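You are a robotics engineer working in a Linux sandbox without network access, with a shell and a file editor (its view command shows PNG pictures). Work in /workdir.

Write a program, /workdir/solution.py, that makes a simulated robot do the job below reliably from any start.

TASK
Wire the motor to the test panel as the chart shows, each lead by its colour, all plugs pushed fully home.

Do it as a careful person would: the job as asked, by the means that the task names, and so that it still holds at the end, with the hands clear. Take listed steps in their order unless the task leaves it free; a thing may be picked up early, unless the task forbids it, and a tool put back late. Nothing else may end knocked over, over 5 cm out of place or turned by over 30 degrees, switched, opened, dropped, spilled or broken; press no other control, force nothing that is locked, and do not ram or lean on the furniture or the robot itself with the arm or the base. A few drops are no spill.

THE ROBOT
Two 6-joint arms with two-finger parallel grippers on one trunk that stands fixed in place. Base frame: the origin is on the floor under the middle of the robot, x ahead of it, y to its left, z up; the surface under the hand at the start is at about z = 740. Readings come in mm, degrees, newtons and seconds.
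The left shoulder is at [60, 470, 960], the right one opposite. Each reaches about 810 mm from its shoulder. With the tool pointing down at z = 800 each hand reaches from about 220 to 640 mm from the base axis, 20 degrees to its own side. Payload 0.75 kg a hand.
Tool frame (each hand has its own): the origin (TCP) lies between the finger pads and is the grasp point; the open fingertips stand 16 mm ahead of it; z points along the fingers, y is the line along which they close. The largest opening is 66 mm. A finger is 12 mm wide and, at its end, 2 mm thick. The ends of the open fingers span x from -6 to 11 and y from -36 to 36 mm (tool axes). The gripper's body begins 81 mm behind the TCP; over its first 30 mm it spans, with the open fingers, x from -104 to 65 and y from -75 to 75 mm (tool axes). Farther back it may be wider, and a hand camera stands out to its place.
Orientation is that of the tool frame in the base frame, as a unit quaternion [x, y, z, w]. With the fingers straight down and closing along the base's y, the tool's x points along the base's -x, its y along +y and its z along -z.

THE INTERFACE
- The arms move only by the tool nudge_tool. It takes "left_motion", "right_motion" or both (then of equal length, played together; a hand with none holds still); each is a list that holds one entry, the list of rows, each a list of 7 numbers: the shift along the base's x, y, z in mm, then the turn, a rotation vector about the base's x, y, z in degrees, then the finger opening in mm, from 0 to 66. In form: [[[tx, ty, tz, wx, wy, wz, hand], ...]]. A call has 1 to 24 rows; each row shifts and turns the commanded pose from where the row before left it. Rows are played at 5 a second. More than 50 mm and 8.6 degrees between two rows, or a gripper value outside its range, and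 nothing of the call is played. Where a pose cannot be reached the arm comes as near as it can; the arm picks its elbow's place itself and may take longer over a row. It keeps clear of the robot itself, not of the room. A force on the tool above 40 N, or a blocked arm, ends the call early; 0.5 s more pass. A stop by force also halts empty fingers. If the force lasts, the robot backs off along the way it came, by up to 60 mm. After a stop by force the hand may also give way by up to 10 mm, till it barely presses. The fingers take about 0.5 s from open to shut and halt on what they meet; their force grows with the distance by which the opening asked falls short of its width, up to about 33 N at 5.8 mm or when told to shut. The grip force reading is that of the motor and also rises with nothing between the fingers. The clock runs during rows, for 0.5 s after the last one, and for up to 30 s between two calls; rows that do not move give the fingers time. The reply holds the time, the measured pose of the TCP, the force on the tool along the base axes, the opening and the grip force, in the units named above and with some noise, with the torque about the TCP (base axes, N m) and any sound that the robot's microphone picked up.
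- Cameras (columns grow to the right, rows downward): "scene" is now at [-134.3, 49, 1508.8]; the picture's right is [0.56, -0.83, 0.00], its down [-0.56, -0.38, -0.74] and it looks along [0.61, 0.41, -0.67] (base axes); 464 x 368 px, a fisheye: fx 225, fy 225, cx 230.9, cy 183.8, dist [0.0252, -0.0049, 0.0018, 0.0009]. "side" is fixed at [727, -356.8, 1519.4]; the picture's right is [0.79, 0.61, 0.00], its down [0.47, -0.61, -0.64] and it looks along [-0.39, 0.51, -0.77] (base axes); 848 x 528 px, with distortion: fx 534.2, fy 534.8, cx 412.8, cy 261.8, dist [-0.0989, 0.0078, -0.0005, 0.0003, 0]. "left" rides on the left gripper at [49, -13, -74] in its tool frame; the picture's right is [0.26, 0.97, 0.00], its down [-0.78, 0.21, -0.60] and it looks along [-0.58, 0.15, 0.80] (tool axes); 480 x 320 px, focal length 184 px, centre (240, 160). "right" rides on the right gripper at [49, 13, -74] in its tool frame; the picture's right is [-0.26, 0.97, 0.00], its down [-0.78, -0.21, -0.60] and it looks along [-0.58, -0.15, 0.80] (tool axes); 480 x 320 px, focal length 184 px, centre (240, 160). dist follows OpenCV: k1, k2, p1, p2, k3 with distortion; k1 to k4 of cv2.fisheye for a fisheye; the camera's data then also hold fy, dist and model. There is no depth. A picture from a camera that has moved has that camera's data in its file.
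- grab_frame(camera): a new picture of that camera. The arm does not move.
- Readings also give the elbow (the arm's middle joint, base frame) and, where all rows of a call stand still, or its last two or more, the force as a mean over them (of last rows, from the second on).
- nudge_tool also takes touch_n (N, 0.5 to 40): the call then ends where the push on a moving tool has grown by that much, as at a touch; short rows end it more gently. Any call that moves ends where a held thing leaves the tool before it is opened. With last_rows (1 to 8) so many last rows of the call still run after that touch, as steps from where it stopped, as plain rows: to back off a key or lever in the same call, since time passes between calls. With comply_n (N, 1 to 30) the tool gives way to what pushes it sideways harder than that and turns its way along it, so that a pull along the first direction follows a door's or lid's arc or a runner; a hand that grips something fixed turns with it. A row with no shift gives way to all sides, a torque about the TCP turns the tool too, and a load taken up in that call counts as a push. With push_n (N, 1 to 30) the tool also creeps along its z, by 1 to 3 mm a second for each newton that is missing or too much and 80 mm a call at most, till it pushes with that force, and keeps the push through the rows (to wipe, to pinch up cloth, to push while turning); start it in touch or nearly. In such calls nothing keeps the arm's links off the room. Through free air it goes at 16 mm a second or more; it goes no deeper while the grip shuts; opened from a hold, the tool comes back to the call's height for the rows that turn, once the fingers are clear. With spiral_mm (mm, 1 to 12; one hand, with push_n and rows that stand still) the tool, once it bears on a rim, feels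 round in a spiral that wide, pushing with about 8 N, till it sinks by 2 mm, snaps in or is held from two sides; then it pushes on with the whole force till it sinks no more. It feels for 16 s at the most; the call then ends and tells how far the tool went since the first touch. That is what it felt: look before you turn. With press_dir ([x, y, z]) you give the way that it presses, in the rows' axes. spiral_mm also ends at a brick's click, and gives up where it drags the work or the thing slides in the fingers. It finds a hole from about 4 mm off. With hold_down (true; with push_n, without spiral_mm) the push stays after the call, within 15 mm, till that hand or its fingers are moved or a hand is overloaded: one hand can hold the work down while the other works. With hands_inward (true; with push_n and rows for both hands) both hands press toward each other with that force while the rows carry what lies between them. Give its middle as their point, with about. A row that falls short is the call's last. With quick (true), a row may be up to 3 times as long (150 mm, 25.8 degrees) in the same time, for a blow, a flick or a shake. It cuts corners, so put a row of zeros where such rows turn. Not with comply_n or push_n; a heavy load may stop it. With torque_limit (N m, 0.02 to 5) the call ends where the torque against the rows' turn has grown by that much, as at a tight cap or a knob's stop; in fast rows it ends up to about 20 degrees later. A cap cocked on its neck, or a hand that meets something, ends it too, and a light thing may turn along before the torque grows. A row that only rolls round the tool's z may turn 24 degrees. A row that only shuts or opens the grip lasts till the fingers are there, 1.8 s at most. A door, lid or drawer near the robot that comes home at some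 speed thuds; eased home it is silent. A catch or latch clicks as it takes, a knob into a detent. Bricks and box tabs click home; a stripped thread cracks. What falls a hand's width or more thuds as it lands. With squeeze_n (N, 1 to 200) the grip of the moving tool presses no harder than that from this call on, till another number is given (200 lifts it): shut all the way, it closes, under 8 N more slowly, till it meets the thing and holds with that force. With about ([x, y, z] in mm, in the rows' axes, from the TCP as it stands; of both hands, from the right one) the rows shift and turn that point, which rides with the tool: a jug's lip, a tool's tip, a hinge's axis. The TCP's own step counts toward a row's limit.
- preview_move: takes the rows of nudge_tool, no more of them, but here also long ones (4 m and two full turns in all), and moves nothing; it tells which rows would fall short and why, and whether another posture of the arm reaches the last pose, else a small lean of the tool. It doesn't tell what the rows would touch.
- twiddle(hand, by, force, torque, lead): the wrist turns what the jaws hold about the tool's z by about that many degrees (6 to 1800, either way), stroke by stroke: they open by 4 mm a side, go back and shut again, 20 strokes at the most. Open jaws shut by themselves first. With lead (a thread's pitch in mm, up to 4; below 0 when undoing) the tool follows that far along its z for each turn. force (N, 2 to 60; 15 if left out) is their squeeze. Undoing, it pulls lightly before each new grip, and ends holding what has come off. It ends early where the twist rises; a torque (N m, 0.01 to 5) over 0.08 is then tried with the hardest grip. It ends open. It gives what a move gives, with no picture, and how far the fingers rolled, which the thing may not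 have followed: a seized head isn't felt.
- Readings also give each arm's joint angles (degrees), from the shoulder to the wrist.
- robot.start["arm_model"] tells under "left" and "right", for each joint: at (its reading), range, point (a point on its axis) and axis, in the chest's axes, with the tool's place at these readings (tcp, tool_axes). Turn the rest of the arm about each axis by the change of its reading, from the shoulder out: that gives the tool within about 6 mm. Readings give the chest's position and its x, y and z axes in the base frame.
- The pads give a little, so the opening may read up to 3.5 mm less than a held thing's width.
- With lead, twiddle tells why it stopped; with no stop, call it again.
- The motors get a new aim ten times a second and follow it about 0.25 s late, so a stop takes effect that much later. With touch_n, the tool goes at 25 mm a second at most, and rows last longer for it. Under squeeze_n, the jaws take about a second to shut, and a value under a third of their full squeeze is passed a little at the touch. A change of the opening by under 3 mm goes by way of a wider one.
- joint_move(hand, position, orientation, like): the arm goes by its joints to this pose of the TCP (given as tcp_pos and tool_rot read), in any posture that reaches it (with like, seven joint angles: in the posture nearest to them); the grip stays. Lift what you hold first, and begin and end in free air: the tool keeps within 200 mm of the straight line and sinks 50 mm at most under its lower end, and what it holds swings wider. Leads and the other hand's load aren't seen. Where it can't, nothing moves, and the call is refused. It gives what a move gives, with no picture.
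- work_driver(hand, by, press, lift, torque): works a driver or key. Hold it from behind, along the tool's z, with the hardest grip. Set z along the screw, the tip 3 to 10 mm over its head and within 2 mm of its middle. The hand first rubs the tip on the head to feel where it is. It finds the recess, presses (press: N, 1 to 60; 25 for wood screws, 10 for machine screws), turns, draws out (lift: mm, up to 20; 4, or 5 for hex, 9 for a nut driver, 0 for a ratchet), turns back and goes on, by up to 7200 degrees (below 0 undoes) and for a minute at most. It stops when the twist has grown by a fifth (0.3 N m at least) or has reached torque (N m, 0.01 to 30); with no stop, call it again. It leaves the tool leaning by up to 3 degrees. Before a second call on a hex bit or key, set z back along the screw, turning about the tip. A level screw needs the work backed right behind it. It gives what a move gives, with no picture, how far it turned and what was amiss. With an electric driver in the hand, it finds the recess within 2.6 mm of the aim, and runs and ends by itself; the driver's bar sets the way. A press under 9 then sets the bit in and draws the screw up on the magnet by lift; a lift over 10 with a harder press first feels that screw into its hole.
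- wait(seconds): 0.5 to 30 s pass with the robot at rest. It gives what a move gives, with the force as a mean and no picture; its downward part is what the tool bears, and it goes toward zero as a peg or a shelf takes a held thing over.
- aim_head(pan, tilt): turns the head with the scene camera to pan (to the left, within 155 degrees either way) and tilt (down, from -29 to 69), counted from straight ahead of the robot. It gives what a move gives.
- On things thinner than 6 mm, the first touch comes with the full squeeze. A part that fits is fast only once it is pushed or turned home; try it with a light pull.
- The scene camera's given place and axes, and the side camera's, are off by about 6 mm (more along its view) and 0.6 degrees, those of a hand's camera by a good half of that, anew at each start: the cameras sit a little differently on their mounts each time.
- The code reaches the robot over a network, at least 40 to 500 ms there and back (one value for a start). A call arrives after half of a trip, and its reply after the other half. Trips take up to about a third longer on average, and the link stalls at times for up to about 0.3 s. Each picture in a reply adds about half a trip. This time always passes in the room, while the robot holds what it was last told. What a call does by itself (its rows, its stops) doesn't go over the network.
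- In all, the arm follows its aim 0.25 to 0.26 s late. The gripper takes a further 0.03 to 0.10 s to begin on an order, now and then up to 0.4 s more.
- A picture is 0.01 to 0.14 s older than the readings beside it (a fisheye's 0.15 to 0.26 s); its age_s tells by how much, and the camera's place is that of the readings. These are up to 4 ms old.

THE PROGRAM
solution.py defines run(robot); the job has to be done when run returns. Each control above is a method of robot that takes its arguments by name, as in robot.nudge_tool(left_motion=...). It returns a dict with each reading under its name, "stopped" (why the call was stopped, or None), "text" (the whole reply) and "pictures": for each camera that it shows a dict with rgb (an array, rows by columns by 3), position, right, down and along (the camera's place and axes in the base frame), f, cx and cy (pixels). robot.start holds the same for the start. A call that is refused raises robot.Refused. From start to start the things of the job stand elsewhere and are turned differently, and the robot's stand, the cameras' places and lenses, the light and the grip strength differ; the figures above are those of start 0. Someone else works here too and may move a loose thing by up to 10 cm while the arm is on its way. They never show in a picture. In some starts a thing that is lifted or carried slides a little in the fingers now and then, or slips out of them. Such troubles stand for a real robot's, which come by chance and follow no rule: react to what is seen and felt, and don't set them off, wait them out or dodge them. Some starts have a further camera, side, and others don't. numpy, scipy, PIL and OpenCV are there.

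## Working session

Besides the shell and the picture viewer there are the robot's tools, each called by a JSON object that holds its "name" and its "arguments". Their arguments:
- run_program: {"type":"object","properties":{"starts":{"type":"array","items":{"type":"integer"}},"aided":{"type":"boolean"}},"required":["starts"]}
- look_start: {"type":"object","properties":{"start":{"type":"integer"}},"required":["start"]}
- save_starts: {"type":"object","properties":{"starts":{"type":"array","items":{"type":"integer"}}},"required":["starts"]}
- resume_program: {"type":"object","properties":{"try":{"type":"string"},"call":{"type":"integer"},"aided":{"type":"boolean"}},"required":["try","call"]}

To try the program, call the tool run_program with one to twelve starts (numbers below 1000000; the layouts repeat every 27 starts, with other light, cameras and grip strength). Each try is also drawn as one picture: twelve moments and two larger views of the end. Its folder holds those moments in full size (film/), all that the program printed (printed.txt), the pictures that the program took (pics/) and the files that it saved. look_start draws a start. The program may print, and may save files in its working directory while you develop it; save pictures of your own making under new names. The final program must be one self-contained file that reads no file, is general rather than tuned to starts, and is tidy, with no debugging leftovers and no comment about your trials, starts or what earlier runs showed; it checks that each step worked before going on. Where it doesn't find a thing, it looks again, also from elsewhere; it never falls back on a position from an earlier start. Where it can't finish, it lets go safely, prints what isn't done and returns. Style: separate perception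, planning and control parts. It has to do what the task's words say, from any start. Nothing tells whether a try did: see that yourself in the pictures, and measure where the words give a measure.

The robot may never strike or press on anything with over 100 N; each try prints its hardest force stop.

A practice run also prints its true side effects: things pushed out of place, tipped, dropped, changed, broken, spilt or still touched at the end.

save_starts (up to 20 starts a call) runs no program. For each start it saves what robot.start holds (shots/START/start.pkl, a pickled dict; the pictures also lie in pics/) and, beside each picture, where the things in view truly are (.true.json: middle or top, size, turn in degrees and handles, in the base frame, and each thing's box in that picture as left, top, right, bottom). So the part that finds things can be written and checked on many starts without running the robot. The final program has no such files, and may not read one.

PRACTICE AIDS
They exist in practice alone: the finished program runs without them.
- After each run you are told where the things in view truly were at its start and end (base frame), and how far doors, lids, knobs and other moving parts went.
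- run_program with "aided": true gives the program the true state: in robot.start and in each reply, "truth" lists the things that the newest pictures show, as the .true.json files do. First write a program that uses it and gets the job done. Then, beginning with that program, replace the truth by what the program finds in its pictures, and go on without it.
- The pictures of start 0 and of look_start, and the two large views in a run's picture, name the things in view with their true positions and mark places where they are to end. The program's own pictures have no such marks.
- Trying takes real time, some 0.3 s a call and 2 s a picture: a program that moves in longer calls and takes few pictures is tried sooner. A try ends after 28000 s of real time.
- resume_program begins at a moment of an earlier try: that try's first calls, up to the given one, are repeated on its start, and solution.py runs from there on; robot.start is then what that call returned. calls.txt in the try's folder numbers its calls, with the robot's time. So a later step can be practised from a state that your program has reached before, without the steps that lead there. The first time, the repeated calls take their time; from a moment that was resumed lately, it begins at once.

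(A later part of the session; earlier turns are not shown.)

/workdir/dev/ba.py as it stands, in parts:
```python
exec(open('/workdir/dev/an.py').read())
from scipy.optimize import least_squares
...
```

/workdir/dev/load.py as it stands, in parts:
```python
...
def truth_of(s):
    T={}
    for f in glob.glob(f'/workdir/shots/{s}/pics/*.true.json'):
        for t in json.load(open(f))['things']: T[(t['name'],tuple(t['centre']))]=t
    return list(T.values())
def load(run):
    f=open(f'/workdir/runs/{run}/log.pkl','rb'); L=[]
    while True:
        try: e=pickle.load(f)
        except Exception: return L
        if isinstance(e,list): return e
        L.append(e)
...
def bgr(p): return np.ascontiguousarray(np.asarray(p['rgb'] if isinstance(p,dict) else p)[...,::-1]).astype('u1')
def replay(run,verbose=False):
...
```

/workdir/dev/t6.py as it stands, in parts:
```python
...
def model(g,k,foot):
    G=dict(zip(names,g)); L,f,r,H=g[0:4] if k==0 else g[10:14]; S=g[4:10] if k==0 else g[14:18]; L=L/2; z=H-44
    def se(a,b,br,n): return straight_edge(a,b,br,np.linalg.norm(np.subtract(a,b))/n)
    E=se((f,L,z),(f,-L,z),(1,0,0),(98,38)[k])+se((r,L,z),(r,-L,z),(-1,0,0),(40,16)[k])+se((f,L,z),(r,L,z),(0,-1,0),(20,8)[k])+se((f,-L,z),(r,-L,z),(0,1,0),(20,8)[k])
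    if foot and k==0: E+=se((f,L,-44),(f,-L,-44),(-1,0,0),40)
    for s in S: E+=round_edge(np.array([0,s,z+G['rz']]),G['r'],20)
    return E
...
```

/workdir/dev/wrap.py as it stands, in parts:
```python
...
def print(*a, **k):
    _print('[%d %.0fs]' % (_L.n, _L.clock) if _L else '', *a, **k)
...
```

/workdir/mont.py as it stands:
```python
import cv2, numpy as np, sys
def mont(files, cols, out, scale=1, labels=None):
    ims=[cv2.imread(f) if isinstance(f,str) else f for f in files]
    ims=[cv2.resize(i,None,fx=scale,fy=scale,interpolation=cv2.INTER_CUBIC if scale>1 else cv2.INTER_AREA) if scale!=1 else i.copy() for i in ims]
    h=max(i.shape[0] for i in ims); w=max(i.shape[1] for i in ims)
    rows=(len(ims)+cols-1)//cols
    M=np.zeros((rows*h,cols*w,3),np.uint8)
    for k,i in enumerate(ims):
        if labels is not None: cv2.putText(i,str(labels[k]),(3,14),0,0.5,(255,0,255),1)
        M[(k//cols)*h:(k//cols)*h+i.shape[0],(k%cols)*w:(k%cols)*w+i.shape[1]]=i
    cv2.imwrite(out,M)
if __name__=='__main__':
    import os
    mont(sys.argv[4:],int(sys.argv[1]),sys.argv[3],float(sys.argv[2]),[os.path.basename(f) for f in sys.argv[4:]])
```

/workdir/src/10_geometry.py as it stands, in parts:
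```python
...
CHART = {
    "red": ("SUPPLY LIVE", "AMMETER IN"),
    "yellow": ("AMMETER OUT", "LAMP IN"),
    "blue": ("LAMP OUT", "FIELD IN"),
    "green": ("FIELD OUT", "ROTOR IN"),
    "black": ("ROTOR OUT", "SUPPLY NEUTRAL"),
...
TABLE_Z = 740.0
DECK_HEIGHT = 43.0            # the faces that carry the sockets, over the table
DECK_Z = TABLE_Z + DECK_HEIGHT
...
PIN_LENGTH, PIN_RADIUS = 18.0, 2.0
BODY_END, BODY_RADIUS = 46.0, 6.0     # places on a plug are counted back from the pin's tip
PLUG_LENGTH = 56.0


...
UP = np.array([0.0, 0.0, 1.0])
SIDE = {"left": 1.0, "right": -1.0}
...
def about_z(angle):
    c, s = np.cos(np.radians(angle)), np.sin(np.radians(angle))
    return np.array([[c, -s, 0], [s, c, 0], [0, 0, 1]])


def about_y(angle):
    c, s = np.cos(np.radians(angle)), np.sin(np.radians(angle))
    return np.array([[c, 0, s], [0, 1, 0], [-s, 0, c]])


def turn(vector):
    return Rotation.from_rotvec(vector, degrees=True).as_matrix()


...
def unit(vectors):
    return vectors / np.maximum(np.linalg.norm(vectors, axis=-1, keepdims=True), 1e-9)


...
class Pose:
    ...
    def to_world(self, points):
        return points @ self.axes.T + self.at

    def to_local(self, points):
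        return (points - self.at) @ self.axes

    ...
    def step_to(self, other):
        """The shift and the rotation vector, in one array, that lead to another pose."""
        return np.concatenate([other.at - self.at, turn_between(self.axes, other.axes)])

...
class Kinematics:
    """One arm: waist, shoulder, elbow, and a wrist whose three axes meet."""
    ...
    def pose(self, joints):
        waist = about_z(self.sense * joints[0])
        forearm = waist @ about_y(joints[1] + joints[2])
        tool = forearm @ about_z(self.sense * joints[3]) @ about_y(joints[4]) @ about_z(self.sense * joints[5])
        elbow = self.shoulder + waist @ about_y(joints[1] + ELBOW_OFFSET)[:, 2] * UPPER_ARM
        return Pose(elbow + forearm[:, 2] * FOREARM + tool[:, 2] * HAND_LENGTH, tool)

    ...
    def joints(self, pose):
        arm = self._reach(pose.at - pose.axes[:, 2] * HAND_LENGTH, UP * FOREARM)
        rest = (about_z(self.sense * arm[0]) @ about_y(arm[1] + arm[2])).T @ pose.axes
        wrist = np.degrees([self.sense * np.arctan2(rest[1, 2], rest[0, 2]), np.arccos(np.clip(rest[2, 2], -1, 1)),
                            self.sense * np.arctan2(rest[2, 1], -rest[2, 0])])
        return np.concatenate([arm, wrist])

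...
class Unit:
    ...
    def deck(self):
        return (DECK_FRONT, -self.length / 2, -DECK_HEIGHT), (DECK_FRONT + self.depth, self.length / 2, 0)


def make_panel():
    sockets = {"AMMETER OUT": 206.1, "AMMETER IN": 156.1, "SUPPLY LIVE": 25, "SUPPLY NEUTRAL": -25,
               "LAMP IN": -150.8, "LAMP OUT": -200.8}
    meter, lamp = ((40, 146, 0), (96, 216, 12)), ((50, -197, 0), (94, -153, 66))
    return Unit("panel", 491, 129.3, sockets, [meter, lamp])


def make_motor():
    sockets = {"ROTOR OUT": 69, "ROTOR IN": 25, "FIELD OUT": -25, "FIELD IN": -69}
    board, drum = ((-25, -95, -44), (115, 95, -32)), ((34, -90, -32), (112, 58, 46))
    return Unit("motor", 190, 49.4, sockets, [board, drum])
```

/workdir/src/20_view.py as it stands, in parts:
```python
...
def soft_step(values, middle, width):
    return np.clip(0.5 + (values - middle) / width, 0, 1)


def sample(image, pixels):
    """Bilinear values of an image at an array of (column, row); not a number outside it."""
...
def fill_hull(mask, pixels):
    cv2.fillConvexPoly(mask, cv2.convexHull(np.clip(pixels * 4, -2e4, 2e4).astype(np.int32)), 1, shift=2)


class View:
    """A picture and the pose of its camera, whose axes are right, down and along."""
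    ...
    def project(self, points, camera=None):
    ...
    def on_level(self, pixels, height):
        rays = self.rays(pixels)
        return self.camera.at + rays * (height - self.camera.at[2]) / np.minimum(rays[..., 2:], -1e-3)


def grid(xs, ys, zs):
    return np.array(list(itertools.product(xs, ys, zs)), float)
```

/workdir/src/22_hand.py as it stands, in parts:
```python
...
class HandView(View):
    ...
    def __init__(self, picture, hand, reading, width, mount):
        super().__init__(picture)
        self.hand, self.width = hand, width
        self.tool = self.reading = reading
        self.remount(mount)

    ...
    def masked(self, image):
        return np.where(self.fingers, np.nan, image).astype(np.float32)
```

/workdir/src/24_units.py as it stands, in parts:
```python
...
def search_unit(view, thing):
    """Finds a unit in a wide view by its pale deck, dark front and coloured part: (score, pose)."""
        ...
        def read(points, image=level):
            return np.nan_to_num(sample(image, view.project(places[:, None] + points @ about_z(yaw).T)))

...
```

View /workdir/tmp/a.png

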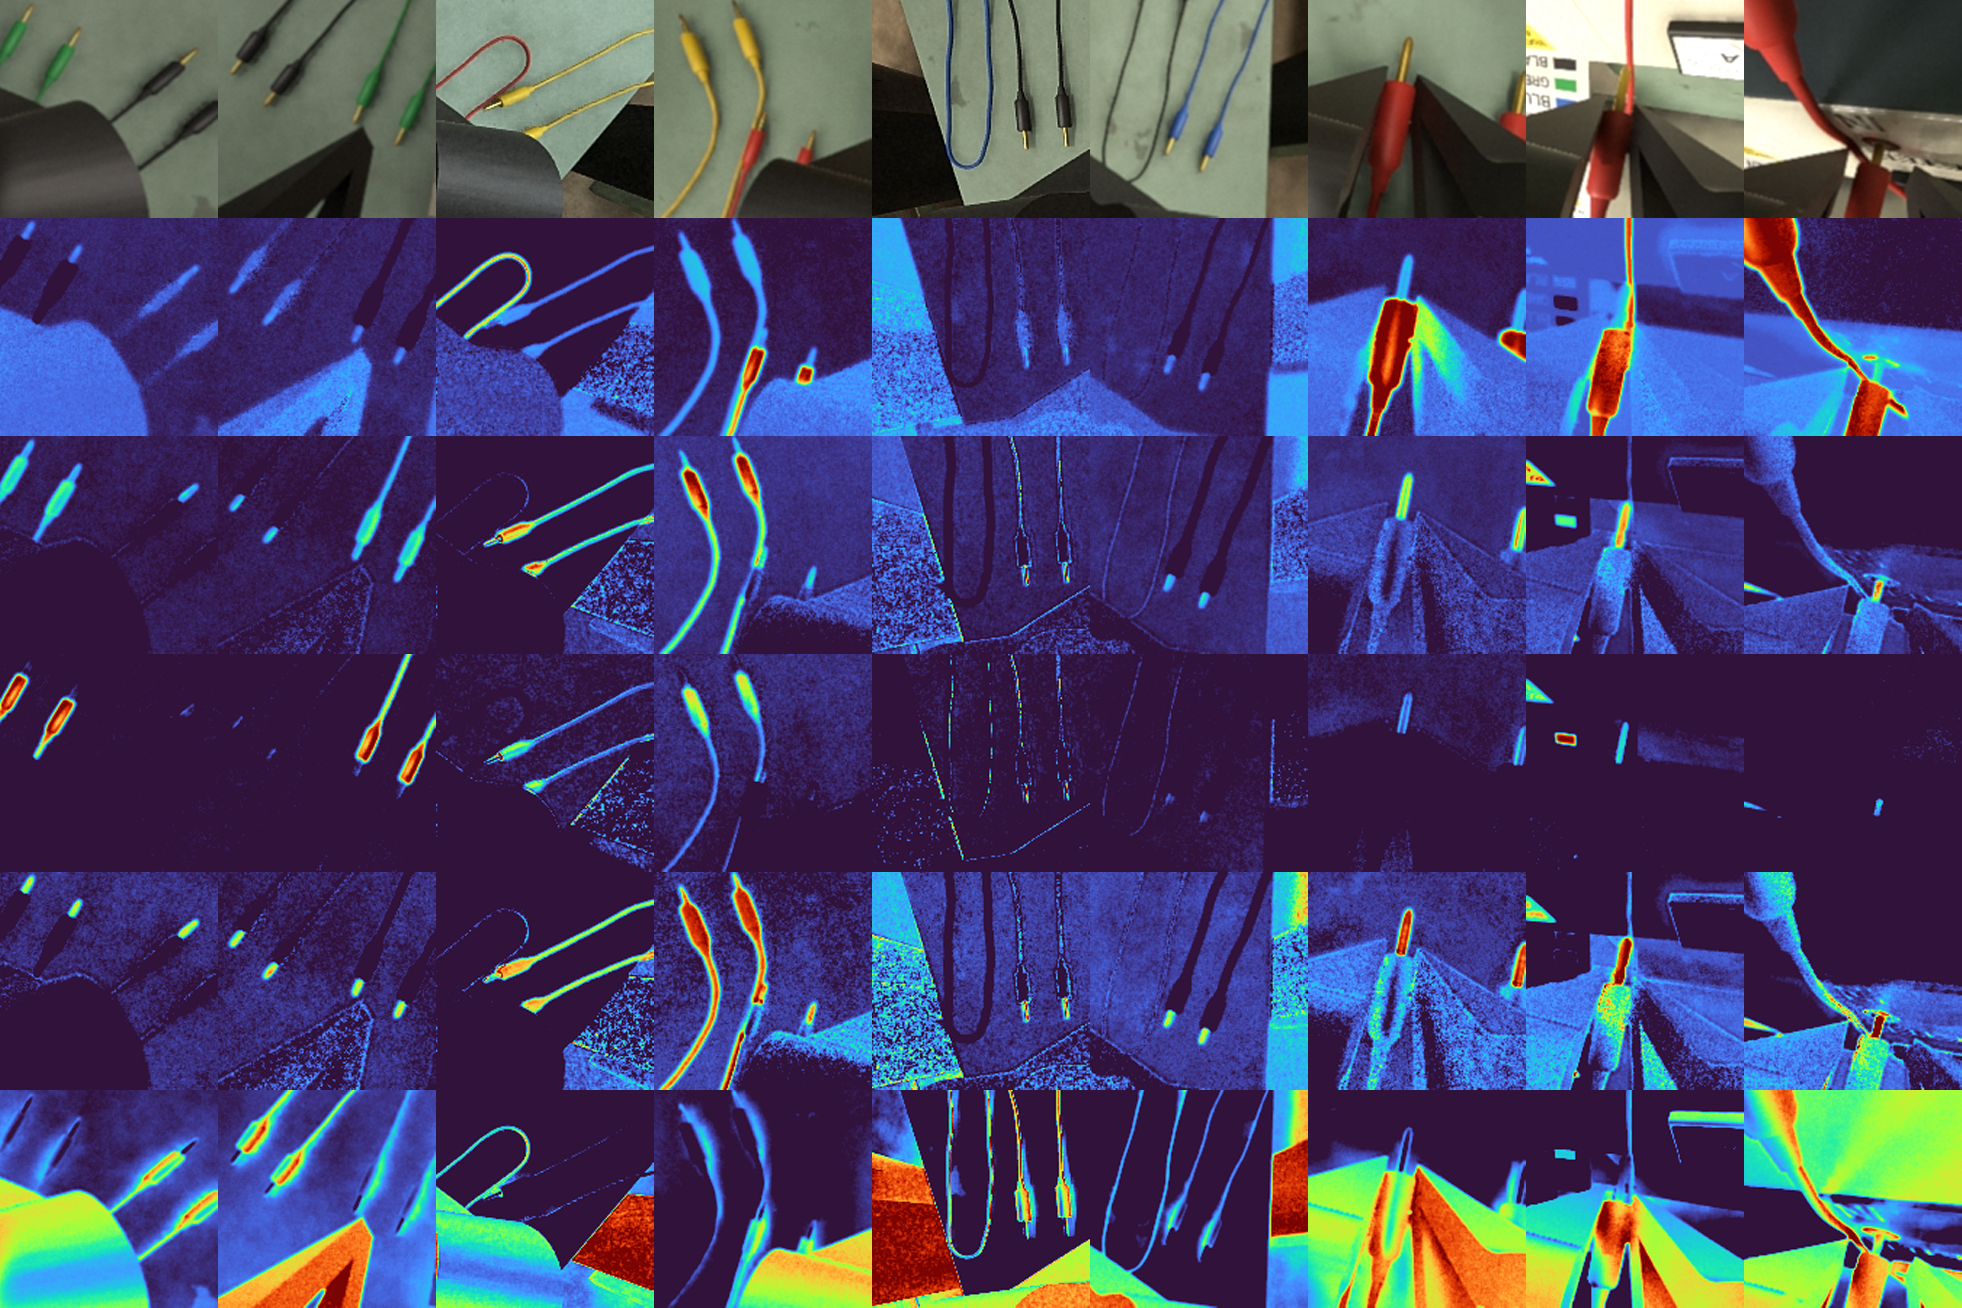

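```bash
cd /workdir; python3 - <<'E'
exec(open('/workdir/dev/load.py').read())
def jac(K,q):
    T=K.pose(q); return np.array([T.step_to(K.pose(q+d))*100*[1e-3/np.radians(1)]*np.array([1,1,1,0,0,0])+T.step_to(K.pose(q+d))*100*np.array([0,0,0,1,1,1]) for d in np.eye(6)/100]).T
for s in (1,2,4,6):
  for h in SIDE:
    L=load(f'010_start{s}'); K=Kinematics(h); rd=lambda r:Pose(np.array(r[h+'_tcp_pos']),Rotation.from_quat(r[h+'_tool_rot']).as_matrix()); c=rd(L[0][2]); X=[];Y=[]
    for n,k,r in L:
        if n=='nudge_tool' and h+'_motion' in k:
            for row in k[h+'_motion'][0]: c=Pose(c.at+row[:3],turn(row[3:6])@c.axes)
            q=K.joints(rd(r))
            if q[4]>25 and q[2]>60: X.append(K.joints(c)-q); Y.append(-jac(K,q).T@np.r_[r[h+'_force'],r[h+'_wrist_torque']])
    X=np.array(X);Y=np.array(Y)
    print(s,h,'Nm/deg',Y.std(0)/X.std(0),'corr',np.array([np.corrcoef(X[:,j],Y[:,j])[0,1] for j in range(6)]),'zero',X.mean(0)-Y.mean(0)*X.std(0)/Y.std(0))
for s in range(0,27):
    st=pickle.load(open(f'shots/{s}/start.pkl','rb')); sc,p=search_unit(View(st['pictures']['scene']),make_panel())
    T=truth_of(s)
    if sc>.6: print(s,p.at[:2],[(t['name'][:5],(np.array(t['centre'])-p.at)[:2].tolist(),t.get('turn')) for t in T if 'chart' in t['name'] or 'motor' in t['name']])
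print([t for t in truth_of(0) if 'chart' in t['name']])
E
```

```text
1 left Nm/deg [0.88 1.75 1.89 0.22 1.48 0.03] corr [ 0.15  0.27  0.48  0.04  0.09 -0.3 ] zero [ 0.14 -0.15 -1.1   0.52  0.04 -0.7 ]
1 right Nm/deg [0.96 0.9  1.05 0.2  0.89 0.03] corr [-0.29  0.7   0.39  0.07 -0.6  -0.16] zero [ 0.29 -0.38 -1.57 -0.21 -0.2   0.24]
2 left Nm/deg [0.9  1.33 1.73 0.16 0.6  0.03] corr [-0.02  0.64  0.04  0.15 -0.46 -0.17] zero [ 0.21  0.08 -1.17  0.26  0.6  -0.51]
2 right Nm/deg [0.82 1.27 1.39 0.19 0.7  0.03] corr [-0.18  0.23  0.26 -0.26 -0.14 -0.08] zero [ 0.18 -0.16 -1.43 -0.66  0.08 -0.18]
4 left Nm/deg [0.72 1.07 1.73 0.15 1.16 0.03] corr [ 0.08  0.61  0.16 -0.18 -0.4  -0.51] zero [ 0.04 -0.2  -1.    0.16 -0.06 -0.63]
4 right Nm/deg [1.04 2.03 2.16 0.19 1.25 0.03] corr [ 0.79  0.24  0.35 -0.31 -0.26 -0.39] zero [ 0.28  0.33 -1.15 -0.21  0.17 -0.94]
6 left Nm/deg [1.16 0.97 1.02 0.18 1.16 0.03] corr [-0.3   0.52  0.37  0.02 -0.49  0.43] zero [-0.12 -0.47 -1.58 -0.21 -0.25 -0.59]
6 right Nm/deg [0.56 0.86 1.93 0.14 1.41 0.02] corr [-0.86 -0.6   0.67 -0.61 -0.33 -0.24] zero [-0.19 -0.43  0.32 -0.12 -1.83 -0.11]
0 [524. 248.] [('rewou', [13.0, -380.0], None)]
1 [458. 244.] [('rewou', [78.0, -371.0], None)]
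2 [462. 208.] [('rewou', [38.0, -387.0], None)]
4 [542. 104.] [('rewou', [56.0, -352.0], None)]
5 [468. 148.] [('rewou', [51.0, -349.0], None)]
6 [546. 256.] [('rewou', [74.0, -371.0], None)]
7 [516. 156.] [('rewou', [53.0, -358.0], None)]
9 [562. 148.] [('rewou', [40.0, -362.0], None)]
10 [506. 106.] [('rewou', [75.0, -380.0], None)]
11 [548. 244.] [('rewou', [76.0, -366.0], None)]
12 [456. 196.] [('rewou', [69.0, -367.0], None)]
13 [484. 258.] [('rewou', [14.0, -373.0], None)]
14 [568.  92.] [('rewou', [23.0, -346.0], None)]
15 [556. 204.] [('rewou', [47.0, -394.0], None)]
16 [554. 156.] [('rewou', [54.0, -368.0], None)]
17 [564. 100.] [('rewou', [17.0, -363.0], None)]
19 [508.  94.] [('rewou', [50.0, -393.0], None)]
20 [508. 114.] [('rewou', [67.0, -367.0], None)]
21 [524. 162.] [('rewou', [26.0, -374.0], None)]
22 [468. 182.] [('rewou', [26.0, -357.0], None)]
23 [546. 148.] []
24 [562. 206.] [('rewou', [14.0, -364.0], None)]
[]
```

```bash
cd /workdir; python3 - <<'E'
exec(open('/workdir/dev/an.py').read())
np.set_printoptions(precision=1,suppress=True,linewidth=220)
import io,contextlib
b=io.StringIO()
with contextlib.redirect_stdout(b): joints('009_start0','left')
for l in b.getvalue().splitlines(): print(l.split()[0], l[l.index('lag'):l.index('fk')])
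E
grep -h "left t" runs/009_start0/printed.txt | cut -c1-130 | sed 's/wall [0-9.]* //' | sed -n 3,13p; grep -l chart shots/*/pics/*.true.json | wc -l; grep -o '"name": "[a-z ]*"' -h shots/*/pics/*.true.json | sort | uniq -c
```

```text
2 lag [-0.3 -0.6  0.2  0.3  0.4 -0.1] tau [ 0.3 -0.5  0.9 -0.2  0.3  0. ] 
3 lag [-0.1 -0.6  0.2  0.5  0.3 -0.2] tau [ 0.2  0.6  1.5 -0.3 -0.2  0. ] 
5 lag [-0.1 -0.   0.1  0.9  0.6 -0.5] tau [-0.2  0.3  0.7 -0.   0.   0.1] 
7 lag [ 0.   0.3  0.1  1.3  0.4 -0.8] tau [ 0.4  1.6 -0.9  0.2 -0.1 -0. ] 
9 lag [ 0.   0.6 -0.   1.2  0.3 -0.8] tau [-0.3  2.1 -2.1  0.6 -0.3  0. ] 
11 lag [ 0.   0.9 -0.   1.4  0.4 -1.1] tau [ 0.1  2.4 -1.5  0.4 -0.4  0. ] 
13 lag [ 0.   1.  -0.2  1.1  0.  -0.6] tau [-0.4  3.3 -1.8  0.5 -0.8  0. ] 
15 lag [ 0.   1.1 -0.2  1.2 -0.  -0.8] tau [-0.6  3.1 -1.2  0.5 -0.9  0. ] 
17 lag [-0.   1.3 -0.4  0.9  0.  -0.6] tau [-0.3  3.9 -1.7  0.5 -1.   0. ] 
19 lag [-0.1  1.5 -0.5  0.6 -0.3 -0.3] tau [ 0.1  5.5 -2.3  0.6 -1.4 -0. ] 
21 lag [ 0.   2.  -0.5  1.4 -0.2 -0.8] tau [-0.3  7.1 -2.6  0.7 -2.  -0. ] 
23 lag [ 0.   0.2 -0.1  0.4 -1.   0.4] tau [-0.7  3.2 -0.1  0.3 -1.5  0. ] 
24 lag [-0.3  0.4 -0.1  0.8 -0.7  0.1] tau [-1.1  2.7 -1.6  0.6 -1.2  0. ] 
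26 lag [-0.3 -1.2  0.5  0.4  0.2 -0.2] tau [ 0.2 -1.7  0.7 -0.3  0.6 -0. ] 
3 left t 67.3 p [490.  411.7 803.2] err [-1.2 -0.7 -4.8] [ 0.2  0.7 -0.3] F [3.5, -0.3, -0.2] w 10.4 33.0 q [  -4.4   25.
5 left t 68.2 p [490.1 411.7 803.3] err [-1.1 -0.7 -1.7] [ 0.4  0.5 -0.4] F [2.2, -0.7, 0.4] w 10.4 32.9 q [  -4.4   25.6
7 left t 69.1 p [490.3 411.7 802.9] err [-0.9 -0.7  0.9] [ 0.2  0.3 -0.6] F [-5.6, 1.9, 6.5] w 10.4 32.6 q [  -4.5   25.9
9 left t 70.0 p [490.4 411.6 801.4] err [-0.8 -0.8  2.4] [ 0.2  0.1 -0.6] F [-10.2, 0.9, 9.6] w 10.4 32.8 q [  -4.6   26.
11 left t 70.9 p [491.  411.4 800.6] err [-0.2 -1.   4.6] [ 0.1 -0.1 -0.6] F [-8.8, 1.5, 9.8] w 10.4 32.7 q [  -4.6   26.
13 left t 71.8 p [491.  411.2 799. ] err [-0.2 -1.2  6. ] [ 0.  -0.5 -0.6] F [-11.1, 0.8, 12.8] w 10.4 33.0 q [  -4.6   2
15 left t 72.6 p [490.9 410.9 796.3] err [-0.3 -1.5  6.3] [-0.1 -0.5 -0.6] F [-9.0, -0.1, 11.1] w 10.4 32.6 q [  -4.6   2
17 left t 73.5 p [490.8 410.9 794.4] err [-0.4 -1.5  7.4] [-0.1 -0.6 -0.5] F [-12.0, 1.0, 14.5] w 10.4 32.7 q [  -4.5   2
19 left t 74.4 p [491.4 410.2 793.7] err [ 0.2 -2.2  9.7] [-0.1 -1.1 -0.6] F [-16.8, 2.7, 20.0] w 10.4 33.0 q [  -4.5   2
21 left t 75.3 p [491.7 410.  793.5] err [ 0.5 -2.4 12.5] [-0.2 -1.2 -0.8] F [-20.4, 2.3, 25.2] w 10.4 32.8 q [  -4.6   2
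23 left t 76.1 p [491.7 410.1 794. ] err [ 0.5 -2.3  3.5] [-0.3 -0.9 -0.8] F [-6.3, -0.6, 9.4] w 10.4 33.3 q [  -4.6   28
0
    216 "name": "black plug"
    108 "name": "black test lead"
    216 "name": "blue plug"
    108 "name": "blue test lead"
    216 "name": "green plug"
    108 "name": "green test lead"
    216 "name": "red plug"
    108 "name": "red test lead"
    100 "name": "rewound motor"
    216 "name": "yellow plug"
    108 "name": "yellow test lead"
```

```bash
cd /workdir; python3 - <<'E'
exec(open('/workdir/dev/load.py').read())
ims=[]
for s in (2,5):
    P,U,C,sv=replay(f'010_start{s}')
    V=[sv]+[p['v'] for p in P if np.isfinite(sample(p['v'].masked(p['v'].grey),p['v'].project(grid([100],np.arange(-500,500,20),[760])))).sum()>8][:3]
    for v in V:
        im=bgr(255*(v.rgb/255)**.6)
        for x,z,c in ((185,740,(0,0,255)),(135,740,(0,255,255)),(135,830,(255,255,0))):
            for u in v.project(grid([x],np.arange(-600,600,25),[z])):
                if np.abs(u).max()<1e3: cv2.circle(im,tuple(np.round(u).astype(int)),1,c,-1)
        ims.append(im)
    ims+=[np.zeros((10,10,3),'u1')]*(-len(ims)%4)
mont(ims,4,'tmp/a.png')
E
```

```text
(no output)
```

View /workdir/tmp/a.png

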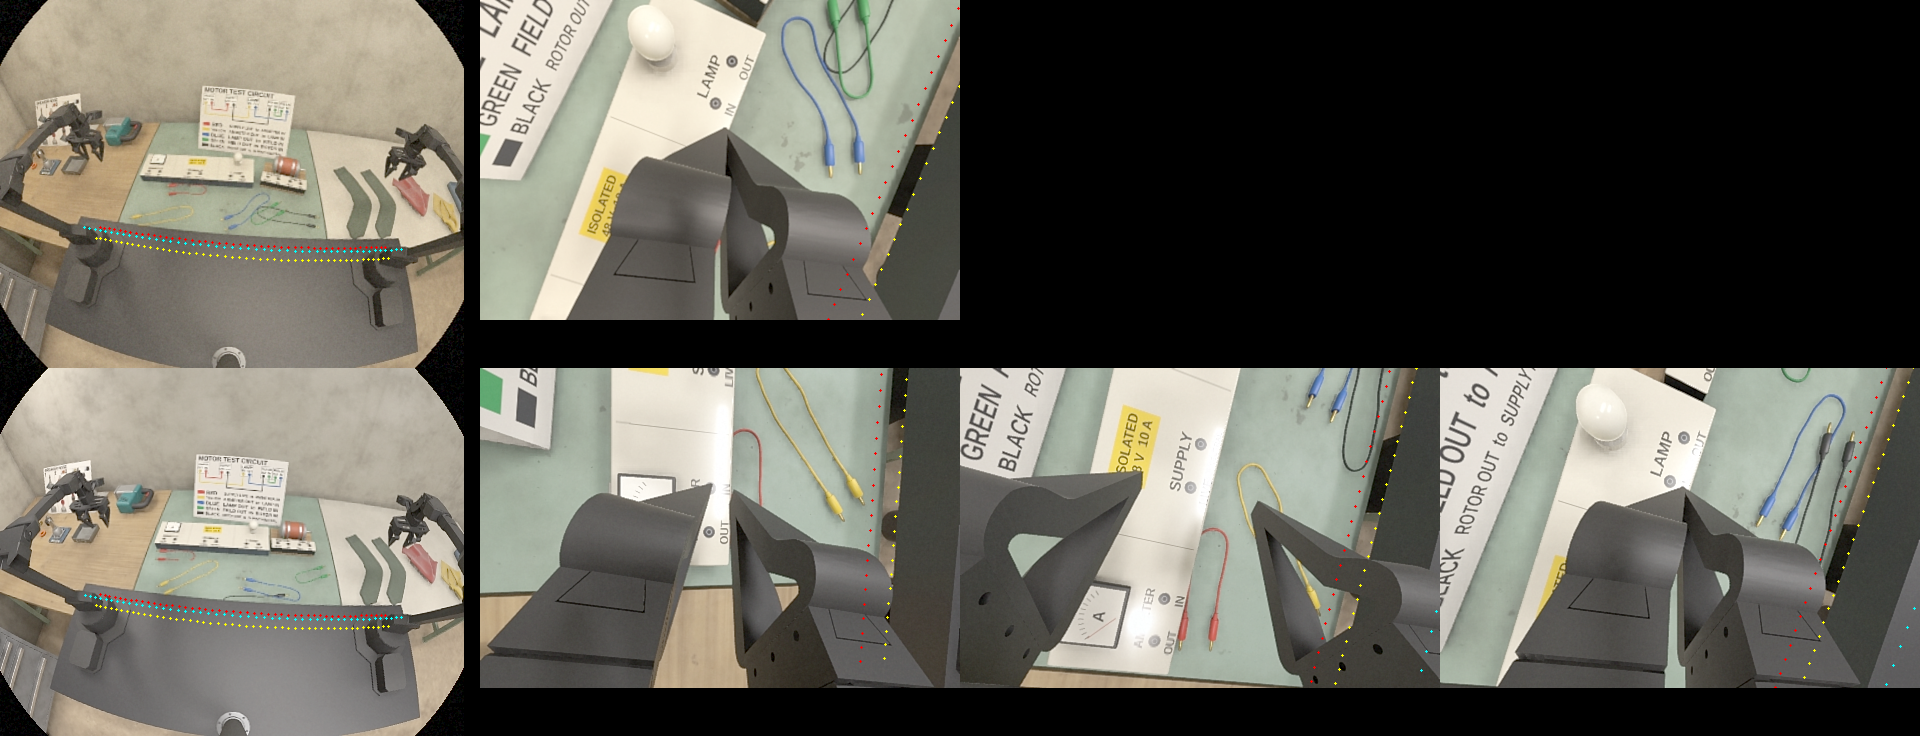

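```bash
cd /workdir; python3 - <<'E'
exec(open('/workdir/dev/load.py').read())
xs=np.arange(100,260,1.);zs=np.arange(700,900,1.);acc=0;acs=0
for s in (1,2,5):
    P,U,C,sv=replay(f'010_start{s}')
    for v in [sv]+[p['v'] for p in P]:
        g=cv2.GaussianBlur(np.log(v.grey+10),(0,0),1); m=np.hypot(cv2.Sobel(g,-1,1,0),cv2.Sobel(g,-1,0,1))
        if v is not sv: m=v.masked(m)
        a=sample(np.minimum(m,1.),v.project(grid(xs,np.arange(-350,350,25),zs))).reshape(len(xs),-1,len(zs))
        n=np.isfinite(a).sum(1); acc=acc+np.nansum(a,1)/(n+3)
im=cv2.applyColorMap((acc.T[::-1]/acc.max()*255).astype('u1'),cv2.COLORMAP_TURBO); im=cv2.resize(im,None,fx=3,fy=3)
for x in range(100,260,20):
    for z in range(700,900,20): cv2.circle(im,((x-100)*3,(899-z)*3),1,(255,255,255),-1)
    cv2.putText(im,str(x),((x-100)*3,595),0,.4,(255,255,255))
for z in range(720,900,20): cv2.putText(im,str(z),(2,(899-z)*3),0,.4,(255,255,255))
cv2.imwrite('tmp/a.png',im)
E
```

```text
(no output)
```

View /workdir/tmp/a.png

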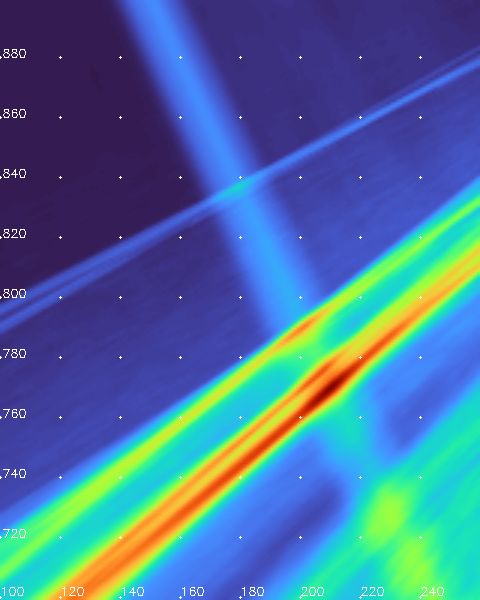

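```bash
cd /workdir
cat > src/26_plugs.py <<'E'


# ======================================================================================
# Perception: the plugs
# ======================================================================================

@dataclass
class Plug:
    tip: np.ndarray
    axis: np.ndarray          # the way the pin points
    score: float = 0.0

    def at(self, back):
        return self.tip - np.multiply.outer(back, self.axis)

    @property
    def middle(self):
        return self.at(BODY_MIDDLE)

    def placed(self, pose):
        return Plug(pose.to_world(self.tip), pose.axes @ self.axis, self.score)


def probes(*rows):
    """Points on a plug's outline as (back from the tip, sideways, bulge of the body's round front)."""
    points = np.array([(back, side * out) for backs, outs in rows for back in backs for out in outs
                       for side in ((1, -1) if out else (1,))], float)
    bulge = np.sqrt(np.maximum(BODY_RADIUS ** 2 - points[:, 1] ** 2, 0)) * (np.abs(points[:, 0] - PIN_LENGTH) < 5)
    return np.column_stack([points, bulge])


ON_BODY = probes(((19.3, 22, 27, 33, 39, 44), (0, 4.7)), ((49, 54, 59), (0,)))
OFF_BODY = probes(((20, 28, 36, 44), (7.4,)), ((24, 40), (9.5,)), ((16.6, 13.5), (4.5,)), ((51, 56), (5.5,)))
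ON_PIN = probes(((1.5, 4, 8, 12), (0,)), ((4, 10), (1.1,)))
OFF_PIN = probes(((3, 9), (3.4,)), ((-1.2, -3, -6), (0,)))
PROBES = [ON_BODY, OFF_BODY, ON_PIN, OFF_PIN]


def mat_colour(views, panel):
    """The logarithm of the colour that the mat in front of the panel has for a camera."""
    points = panel.pose.to_world(grid(np.arange(-220, -60, 12), np.arange(-440, 240, 12), [-DECK_HEIGHT]))
    seen = np.concatenate([sample(view.masked(view.rgb), view.project(points)) for view in views])
    return np.nanmedian(np.log(seen + 8), axis=0)


def colour_maps(view, mat):
    """For each lead's colour, and for brass, how much each pixel looks like it, from 0 to 1."""
    red, green, blue = (np.log(cv2.GaussianBlur(view.rgb, (0, 0), 0.6) + 8) - mat).transpose(2, 0, 1)
    warm, cool = red - green, blue - green
    maps = {
        "red": soft_step(warm + 0.3 * cool, 0.55, 0.5),
        "yellow": soft_step(-cool, 0.55, 0.45) * soft_step(warm, 0.0, 0.2) * soft_step(-warm, -0.7, 0.2),
        "blue": soft_step(0.8 * cool - 0.6 * warm, 0.42, 0.35) * soft_step(cool, 0.2, 0.2),
        "green": soft_step(-0.9 * warm - 0.45 * cool, 0.34, 0.32) * soft_step(-cool, 0.05, 0.15),
        "brass": soft_step(np.minimum(2 * warm, -cool), 0.27, 0.3) * soft_step(-warm, -0.8, 0.3),
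    }
    darkness = -np.maximum(np.maximum(red, green), blue)
    maps["black"] = (soft_step(darkness / 0.55 + np.minimum(warm + cool, 0.25) / 0.16, 1.7, 1.4)
                     * soft_step(-np.hypot(warm - 0.1, cool - 0.08), -0.33, 0.15))
    return {name: view.masked(image) for name, image in maps.items()}


def plug_scores(view, colour, tips, axes, pin_share=0.35):
    """How well plugs so placed match a view, 1 at best, and the share of each that is in view."""
    sight = unit(tips - axes * BODY_MIDDLE - view.camera.at)
    sideways, facing = unit(np.cross(axes, sight)), np.abs(np.sum(axes * sight, axis=1, keepdims=True))
    back, out, bulge = np.concatenate(PROBES).T
    back = back - bulge * facing / np.sqrt(1.01 - facing ** 2)
    pixels = view.project(tips[:, None] - axes[:, None] * back[..., None] + sideways[:, None] * out[:, None])
    groups = np.split(pixels, np.cumsum([len(group) for group in PROBES])[:-1], axis=1)
    values = [sample(view.maps[name], group) for name, group in zip((colour, colour, "brass", "brass"), groups)]
    on_body, off_body, on_pin, off_pin = (np.nan_to_num(value, nan=0.2).mean(axis=1) for value in values)
    seen = (1 - pin_share) * np.isfinite(values[0]).mean(axis=1) + pin_share * np.isfinite(values[2]).mean(axis=1)
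    return (1 - pin_share) * (on_body - off_body) + pin_share * (on_pin - off_pin), seen


def joint_scores(views, colour, tips, axes):
    """The match over several views, where the nearer count more and what is hidden counts little."""
    total = weight = shown = 0.0
    for view in views:
        score, seen = plug_scores(view, colour, tips, axes)
        nearness = 1 / np.linalg.norm(tips.mean(axis=0) - view.camera.at)
        total, weight, shown = total + nearness * score, weight + nearness * seen, np.maximum(shown, seen)
    return total / (weight + 1e-9) * (0.5 + 0.5 * shown) * np.minimum(2 * shown, 1)


def optimise(score, spread, rounds=7, count=160):
    """The cross-entropy method, from zero: the parameters that score best, and their score."""
    random, mean, covariance = np.random.default_rng(0), np.zeros(len(spread)), np.diag(np.square(spread))
    for _ in range(rounds):
        trials = random.multivariate_normal(mean, covariance, count)
        elite = trials[np.argsort(-score(trials))[:count // 8]]
        covariance = 0.85 * (elite - mean).T @ (elite - mean) / len(elite) + 0.15 * covariance
        mean = elite.mean(axis=0)
    return mean, score(mean[None])[0]


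def refine_plug(views, colour, plug, bench):
    """The best pose near a rough one; a plug is taken to lie flat unless the views clearly say otherwise."""
    side = unit(np.cross(plug.axis + [1e-3, 0, 0], UP))
    frame = np.array([side, np.cross(side, plug.axis)])

    def free(trials):
        axes = unit(plug.axis + trials[:, 3:] @ frame)
        return plug.middle + trials[:, :3] + axes * BODY_MIDDLE, axes

    def flat(trials):
        axes = unit(np.cross(UP, side) + trials[:, 2:] * side)
        return rest + trials * [1, 1, 0] + axes * BODY_MIDDLE, axes

    def best(model, spread):
        def score(trials):
            tips, axes = model(trials)
            return joint_scores(views, colour, tips, axes) - bench.implausibility(tips, axes)
        found, value = optimise(score, spread, rounds=3 + len(spread))
        return Plug(*(part[0] for part in model(found[None])), value)

    eye, level = views[-1].camera.at, bench.ground(plug.middle) + BODY_RADIUS
    rest = eye + (plug.middle - eye) * (level - eye[2]) / min(plug.middle[2] - eye[2], -1.0)
    lying, raised = best(flat, [3, 3, 0.15]), best(free, [3, 3, 6, 0.15, 0.25])
    return raised if raised.score > lying.score + 0.04 else lying


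def thick_spots(view, colour, bench):
    """The pixels where a colour is about as thick as a plug's body, not as thin as its lead."""
    mask = (np.nan_to_num(view.maps[colour]) > 0.45).astype(np.uint8)
    thickness = cv2.GaussianBlur(cv2.distanceTransform(mask, cv2.DIST_L2, 5), (0, 0), 1.0)
    rows, columns = np.nonzero((thickness >= cv2.dilate(thickness, np.ones((9, 9)))) & (thickness > 1.4))
    pixels = np.column_stack([columns, rows])
    places = view.on_level(pixels, TABLE_Z + BODY_RADIUS)
    ratio = thickness[rows, columns] * view.camera.to_local(places)[:, 2] / view.focal / BODY_RADIUS
    return pixels[(ratio > 0.52) & (ratio < 2.5) & (bench.within(places) | bench.within(view.on_level(pixels, DECK_Z + 30)))]


DIRECTIONS = np.array([(about_z(heading) @ about_y(dip))[:, 0] for dip, step in ((0, 12), (-25, 18), (25, 15), (50, 20), (75, 45))
                       for heading in range(0, 360, step)])


def find_plugs(views, colour, bench):
    """The loose plugs of a colour in views of one moment, the surest first."""
    rough = []
    for view in views:
        for pixel in thick_spots(view, colour, bench)[:60]:
            middles = np.array([view.on_level(pixel, TABLE_Z + rise) for rise in (6, 16, 27, 38, 49, 62, 76, 92)])
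            axes = np.tile(DIRECTIONS, (len(middles), 1))
            tips = middles.repeat(len(DIRECTIONS), axis=0) + axes * BODY_MIDDLE
            if plug_scores(view, colour, tips[::5], axes[::5])[0].max() > 0.25:
                scores = joint_scores(views, colour, tips, axes) - bench.implausibility(tips, axes)
                rough += [Plug(tips[best], axes[best], scores[best]) for best in {scores.argmax(), scores[:30].argmax()}]
    rough.sort(key=lambda plug: -plug.score)
    found = []
    for plug in sorted((refine_plug(views, colour, plug, bench) for plug in rough[:10] if plug.score > 0.2),
                       key=lambda plug: -plug.score):
        if plug.score > 0.42 and all(np.linalg.norm(plug.middle - other.middle) > 11 for other in found):
            found.append(plug)
    return found
E
cat > src/28_bench.py <<'E'


# ======================================================================================
# Perception: what is known of the bench
# ======================================================================================

def box_distance(points, box):
    """How far points lie outside a box; below 0 inside it."""
    outside = np.maximum(np.array(box[0]) - points, points - np.array(box[1]))
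    return np.linalg.norm(np.maximum(outside, 0), axis=-1) + np.minimum(outside.max(axis=-1), 0)


def corners(box):
    return grid(*zip(*box))


class Bench:
    """The two units, the plugs that sit in them, and where the loose plugs were last seen."""

    def __init__(self):
        self.panel, self.motor = make_panel(), make_motor()
        self.units = [self.panel, self.motor]
        self.seated = {}                                  # socket: colour
        self.loose = {colour: [] for colour in CHART}

    def unit_of(self, name):
        return self.panel if name in self.panel.sockets else self.motor

    def socket(self, name):
        return self.unit_of(name).socket(name)

    def home(self, name):
        """A plug pushed fully into a socket."""
        return Plug(self.socket(name) - UP * PIN_LENGTH, -UP)

    @property
    def free_sockets(self):
        return [name for thing in self.units for name in thing.sockets if name not in self.seated]

    def within(self, points):
        """Whether points are over the part of the bench where a lead can be."""
        local = self.panel.pose.to_local(points)
        return (points[..., 0] > 150) & (local[..., 0] < 135) & (np.abs(local[..., 1] + 110) < 520)

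    def ground(self, points):
        """The height of the table or deck under points."""
        height = np.full(points.shape[:-1], TABLE_Z)
        for thing in self.units:
            height[box_distance(thing.pose.to_local(points) * [1, 1, 0], thing.deck) <= 0] = DECK_Z
        return height

    def implausibility(self, tips, axes):
        """A cost for plugs that sink into the bench, and a small one for those that touch nothing."""
        backs, radii = np.array([0, PIN_LENGTH, BODY_END]), np.array([PIN_RADIUS, BODY_RADIUS, BODY_RADIUS])
        points = tips[:, None] - axes[:, None] * backs[:, None]
        gap = (points[..., 2] - self.ground(points) - radii * np.sqrt(1.001 - axes[:, 2:] ** 2)).min(axis=1)
        return 0.03 * np.maximum(-gap - 2, 0) + 0.004 * np.clip(gap - 3, 0, 10)

    def read_colours(self, view, mat):
        """Gives a view its colour maps, blanked where a known thing has a lead's colour."""
        view.maps = colour_maps(view, mat)
        (front, right, floor), (rear, left, _) = self.panel.deck
        known = [(self.panel.pose.to_world(corners(PANEL_LABEL)), ("yellow", "brass")),
                 (self.motor.pose.to_world(corners(self.motor.parts[1])), ("red", "brass"))]
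        known += [(self.socket(name) + corners(((-6, -6, 0), (6, 6, 36))), (colour,)) for name, colour in self.seated.items()]
        for thing in self.units:
            box, eye = corners(thing.deck), thing.pose.to_local(view.camera.at)
            for axis, end in itertools.product((0, 1), (0, 1)):
                if (eye[axis] > thing.deck[end][axis]) == end:
                    known.append((thing.pose.to_world(box[box[:, axis] == thing.deck[end][axis]]), ("black",)))
        for points, names in known:
            covered = view.cover(points)
            for name in names:
                view.maps[name][covered] = np.nan
E
python3 - <<'E'
p='/workdir/src/10_geometry.py'; s=open(p).read()
s=s.replace('PLUG_LENGTH = 56.0\n','BODY_MIDDLE, PLUG_LENGTH = 32.0, 56.0\nPANEL_LABEL = (46, -44, 0), (94, 44, 0)\n')
open(p,'w').write(s)
p='/workdir/src/22_hand.py'; s=open(p).read()
s=s.replace('''        return np.where(self.fingers, np.nan, image).astype(np.float32)
''','''        image = image.astype(np.float32)
        image[self.fingers] = np.nan
        return image

    def cover(self, points):
        """The pixels that a convex body covers, even where it reaches behind the camera."""
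        between = np.concatenate([np.linspace(a, b, 25) for a, b in itertools.combinations(points, 2)])
        between, mask = between[self.camera.to_local(between)[:, 2] > 10], np.zeros(self.grey.shape, np.uint8)
        if len(between):
            fill_hull(mask, self.project(between))
        return mask > 0
''').replace("self.hand, self.width = hand, width","self.hand, self.width, self.maps = hand, width, {}")
open(p,'w').write(s)
p='/workdir/src/28_bench.py'; s=open(p).read()
s=s.replace("        (front, right, floor), (rear, left, _) = self.panel.deck\n","")
open(p,'w').write(s)
E
cat >> dev/load.py <<'E'
COL=dict(red=(0,0,255),yellow=(0,255,255),blue=(255,100,0),green=(0,255,0),black=(255,255,255))
def draw(im,v,pl,c=(255,0,255),k=1,txt=True):
    sd=unit(np.cross(pl.axis,pl.middle-v.camera.at))
    o=[(0,2),(18,2),(18,6),(46,6),(56,2.5)]; pts=np.array([pl.at(s)+sd*t for s,t in o]+[pl.at(s)-sd*t for s,t in o[::-1]])
    u=(v.project(pts)+.5)*k-.5
    if np.abs(u).max()<5000:
        cv2.polylines(im,[np.round(u*8).astype('i4')],True,c,1,cv2.LINE_AA,3)
        if txt: cv2.putText(im,'%.2f z%.0f'%(pl.score,pl.middle[2]),tuple(u[0].astype(int)),0,.4,c)
E
cat > dev/t8.py <<'E'
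exec(open('/workdir/dev/load.py').read())
ims=[]
for s in range(1,7):
    P,U,C,sv=replay(f'010_start{s}'); B=Bench(); B.panel.pose,B.motor.pose=U[0].pose,U[1].pose
    T=[t for t in truth_of(s) if 'plug' in t['name']]
    mat={h:mat_colour([p['v'] for p in P if p['h']==h][:2],B.panel) for h in SIDE}; tp=[];fp=[];ms=[];tt=[]
    for p in P:
        v=p['v']
        if v.camera.axes[2,2]>-.5: continue
        B.read_colours(v,mat[p['h']]); im=bgr(p['pic']); bad=False
        for c in CHART:
            t0=time.time(); F=find_plugs([v],c,B); tt.append(time.time()-t0); Tc=np.array([t['centre'] for t in T if t['name']==c+' plug'])
            for f in F:
                e=np.linalg.norm(Tc-f.at(28),axis=1).min(); draw(im,v,f,COL[c])
                (tp if e<14 else fp).append((p['i'],c,round(float(f.score),2),round(e))); bad|=e>=14
            for t in Tc:
                if np.linalg.norm(t-v.camera.at)<420 and np.isfinite(sample(v.maps[c],v.project(t+grid([-15,15],[-30,0,30],[0])))).all() and not any(np.linalg.norm(t-f.at(28))<14 for f in F): ms.append((p['i'],c)); bad=True
        if bad: cv2.putText(im,f"{s} {p['i']}",(3,315),0,.5,(255,0,255)); ims.append(im)
    print(s,'tp',len(tp),{c:np.percentile([t[2] for t in tp if t[1]==c] or [0],[0,50]).round(2).tolist() for c in CHART},'\n  fp',fp,'\n  miss',ms,'time %.2f %.2f'%(np.mean(tt),max(tt)))
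mont(ims[:16],4,'tmp/a.png')
E
time python3 dev/t8.py
```

```text
1 tp 28 {'red': [0.53, 0.69], 'yellow': [0.6, 0.75], 'blue': [0.44, 0.68], 'green': [0.76, 0.76], 'black': [0.64, 0.65]} 
  fp [(6, 'blue', 0.49, 96), (8, 'blue', 0.56, 54), (10, 'black', 0.44, 521), (12, 'black', 0.45, 361), (14, 'black', 0.46, 256), (14, 'black', 0.45, 226), (49, 'blue', 0.56, 20), (54, 'black', 0.43, 205), (74, 'black', 0.49, 208), (74, 'black', 0.48, 205), (74, 'black', 0.48, 210), (74, 'black', 0.47, 254), (76, 'green', 0.66, 21), (76, 'green', 0.55, 16), (76, 'black', 0.49, 208)] 
  miss [] time 0.05 0.23
2 tp 40 {'red': [0.47, 0.74], 'yellow': [0.51, 0.74], 'blue': [0.54, 0.59], 'green': [0.62, 0.72], 'black': [0.71, 0.76]} 
  fp [(6, 'black', 0.44, 551), (8, 'green', 0.71, 37), (8, 'black', 0.5, 383), (8, 'black', 0.43, 533), (8, 'black', 0.42, 342), (10, 'black', 0.5, 515), (10, 'black', 0.5, 556), (10, 'black', 0.47, 666), (10, 'black', 0.47, 708), (12, 'black', 0.49, 538), (12, 'black', 0.43, 695), (41, 'red', 0.53, 31), (43, 'black', 0.48, 497), (43, 'black', 0.45, 539), (43, 'black', 0.42, 674), (49, 'black', 0.42, 342), (52, 'green', 0.67, 22), (52, 'black', 0.45, 21), (52, 'black', 0.45, 172), (52, 'black', 0.44, 150), (54, 'black', 0.53, 282), (54, 'black', 0.52, 217), (54, 'black', 0.52, 183), (54, 'black', 0.5, 247), (54, 'black', 0.49, 193), (54, 'black', 0.49, 256), (54, 'black', 0.47, 254), (74, 'yellow', 0.48, 45), (74, 'green', 0.49, 23), (74, 'black', 0.55, 329), (74, 'black', 0.46, 368), (76, 'green', 0.67, 21), (76, 'black', 0.5, 243), (76, 'black', 0.48, 157), (76, 'black', 0.45, 36), (79, 'black', 0.49, 184), (79, 'black', 0.48, 218)] 
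  miss [] time 0.06 0.34
3 tp 28 {'red': [0.63, 0.7], 'yellow': [0.66, 0.78], 'blue': [0.51, 0.63], 'green': [0.64, 0.69], 'black': [0.63, 0.7]} 
  fp [(6, 'black', 0.43, 585), (30, 'yellow', 0.67, 160), (30, 'black', 0.54, 566), (30, 'black', 0.53, 573), (53, 'yellow', 0.45, 162), (53, 'black', 0.47, 221), (55, 'black', 0.49, 209), (58, 'green', 0.71, 30), (58, 'black', 0.42, 206)] 
  miss [(33, 'black')] time 0.06 0.26
4 tp 42 {'red': [0.49, 0.75], 'yellow': [0.69, 0.77], 'blue': [0.47, 0.6], 'green': [0.63, 0.73], 'black': [0.52, 0.71]} 
  fp [(6, 'black', 0.52, 556), (8, 'yellow', 0.52, 18), (8, 'green', 0.72, 21), (10, 'black', 0.47, 580), (39, 'red', 0.64, 24), (39, 'red', 0.6, 14), (39, 'black', 0.6, 548), (39, 'black', 0.52, 562), (39, 'black', 0.49, 538), (39, 'black', 0.48, 435), (39, 'black', 0.47, 398), (44, 'yellow', 0.62, 172), (44, 'yellow', 0.58, 182), (44, 'black', 0.55, 548), (44, 'black', 0.51, 560), (49, 'black', 0.44, 251), (51, 'black', 0.48, 244), (51, 'black', 0.48, 264), (51, 'black', 0.46, 245), (51, 'black', 0.46, 207), (51, 'black', 0.46, 251), (51, 'black', 0.45, 201), (51, 'black', 0.45, 197), (51, 'black', 0.44, 195), (74, 'black', 0.52, 256), (74, 'black', 0.47, 277), (74, 'black', 0.46, 194), (74, 'black', 0.46, 213), (74, 'black', 0.45, 250), (74, 'black', 0.45, 203), (77, 'black', 0.53, 239)] 
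  miss [] time 0.06 0.28
5 tp 34 {'red': [0.67, 0.73], 'yellow': [0.57, 0.71], 'blue': [0.59, 0.76], 'green': [0.66, 0.86], 'black': [0.69, 0.71]} 
  fp [(6, 'black', 0.5, 504), (6, 'black', 0.47, 359), (6, 'black', 0.44, 546), (8, 'black', 0.45, 223), (8, 'black', 0.45, 238), (8, 'black', 0.43, 264), (8, 'black', 0.42, 345), (10, 'black', 0.51, 364), (10, 'black', 0.49, 400), (10, 'black', 0.46, 500), (41, 'yellow', 0.7, 18), (41, 'black', 0.51, 496), (43, 'black', 0.49, 348), (43, 'black', 0.48, 383), (43, 'black', 0.48, 269), (48, 'black', 0.46, 518), (53, 'green', 0.49, 83), (53, 'black', 0.47, 273), (53, 'black', 0.44, 229), (53, 'black', 0.43, 239), (55, 'black', 0.49, 256), (55, 'black', 0.49, 234), (75, 'blue', 0.52, 25), (75, 'black', 0.47, 239), (75, 'black', 0.46, 259), (77, 'black', 0.5, 259), (77, 'black', 0.42, 278), (80, 'black', 0.47, 255), (80, 'black', 0.46, 243)] 
  miss [] time 0.05 0.33
6 tp 35 {'red': [0.47, 0.6], 'yellow': [0.54, 0.67], 'blue': [0.52, 0.65], 'green': [0.6, 0.71], 'black': [0.43, 0.69]} 
  fp [(6, 'yellow', 0.6, 18), (6, 'yellow', 0.56, 14), (6, 'blue', 0.53, 18), (8, 'blue', 0.45, 18), (10, 'black', 0.47, 535), (12, 'yellow', 0.56, 326), (41, 'black', 0.51, 303), (48, 'yellow', 0.66, 338), (48, 'yellow', 0.62, 332), (48, 'yellow', 0.58, 335), (50, 'black', 0.55, 447), (50, 'black', 0.52, 498), (53, 'black', 0.5, 228), (53, 'black', 0.46, 240), (73, 'black', 0.5, 220), (73, 'black', 0.49, 191)] 
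  miss [(6, 'yellow'), (8, 'blue'), (8, 'black')] time 0.07 0.37
real	0m44.322s
user	0m43.811s
sys	0m0.611s
```

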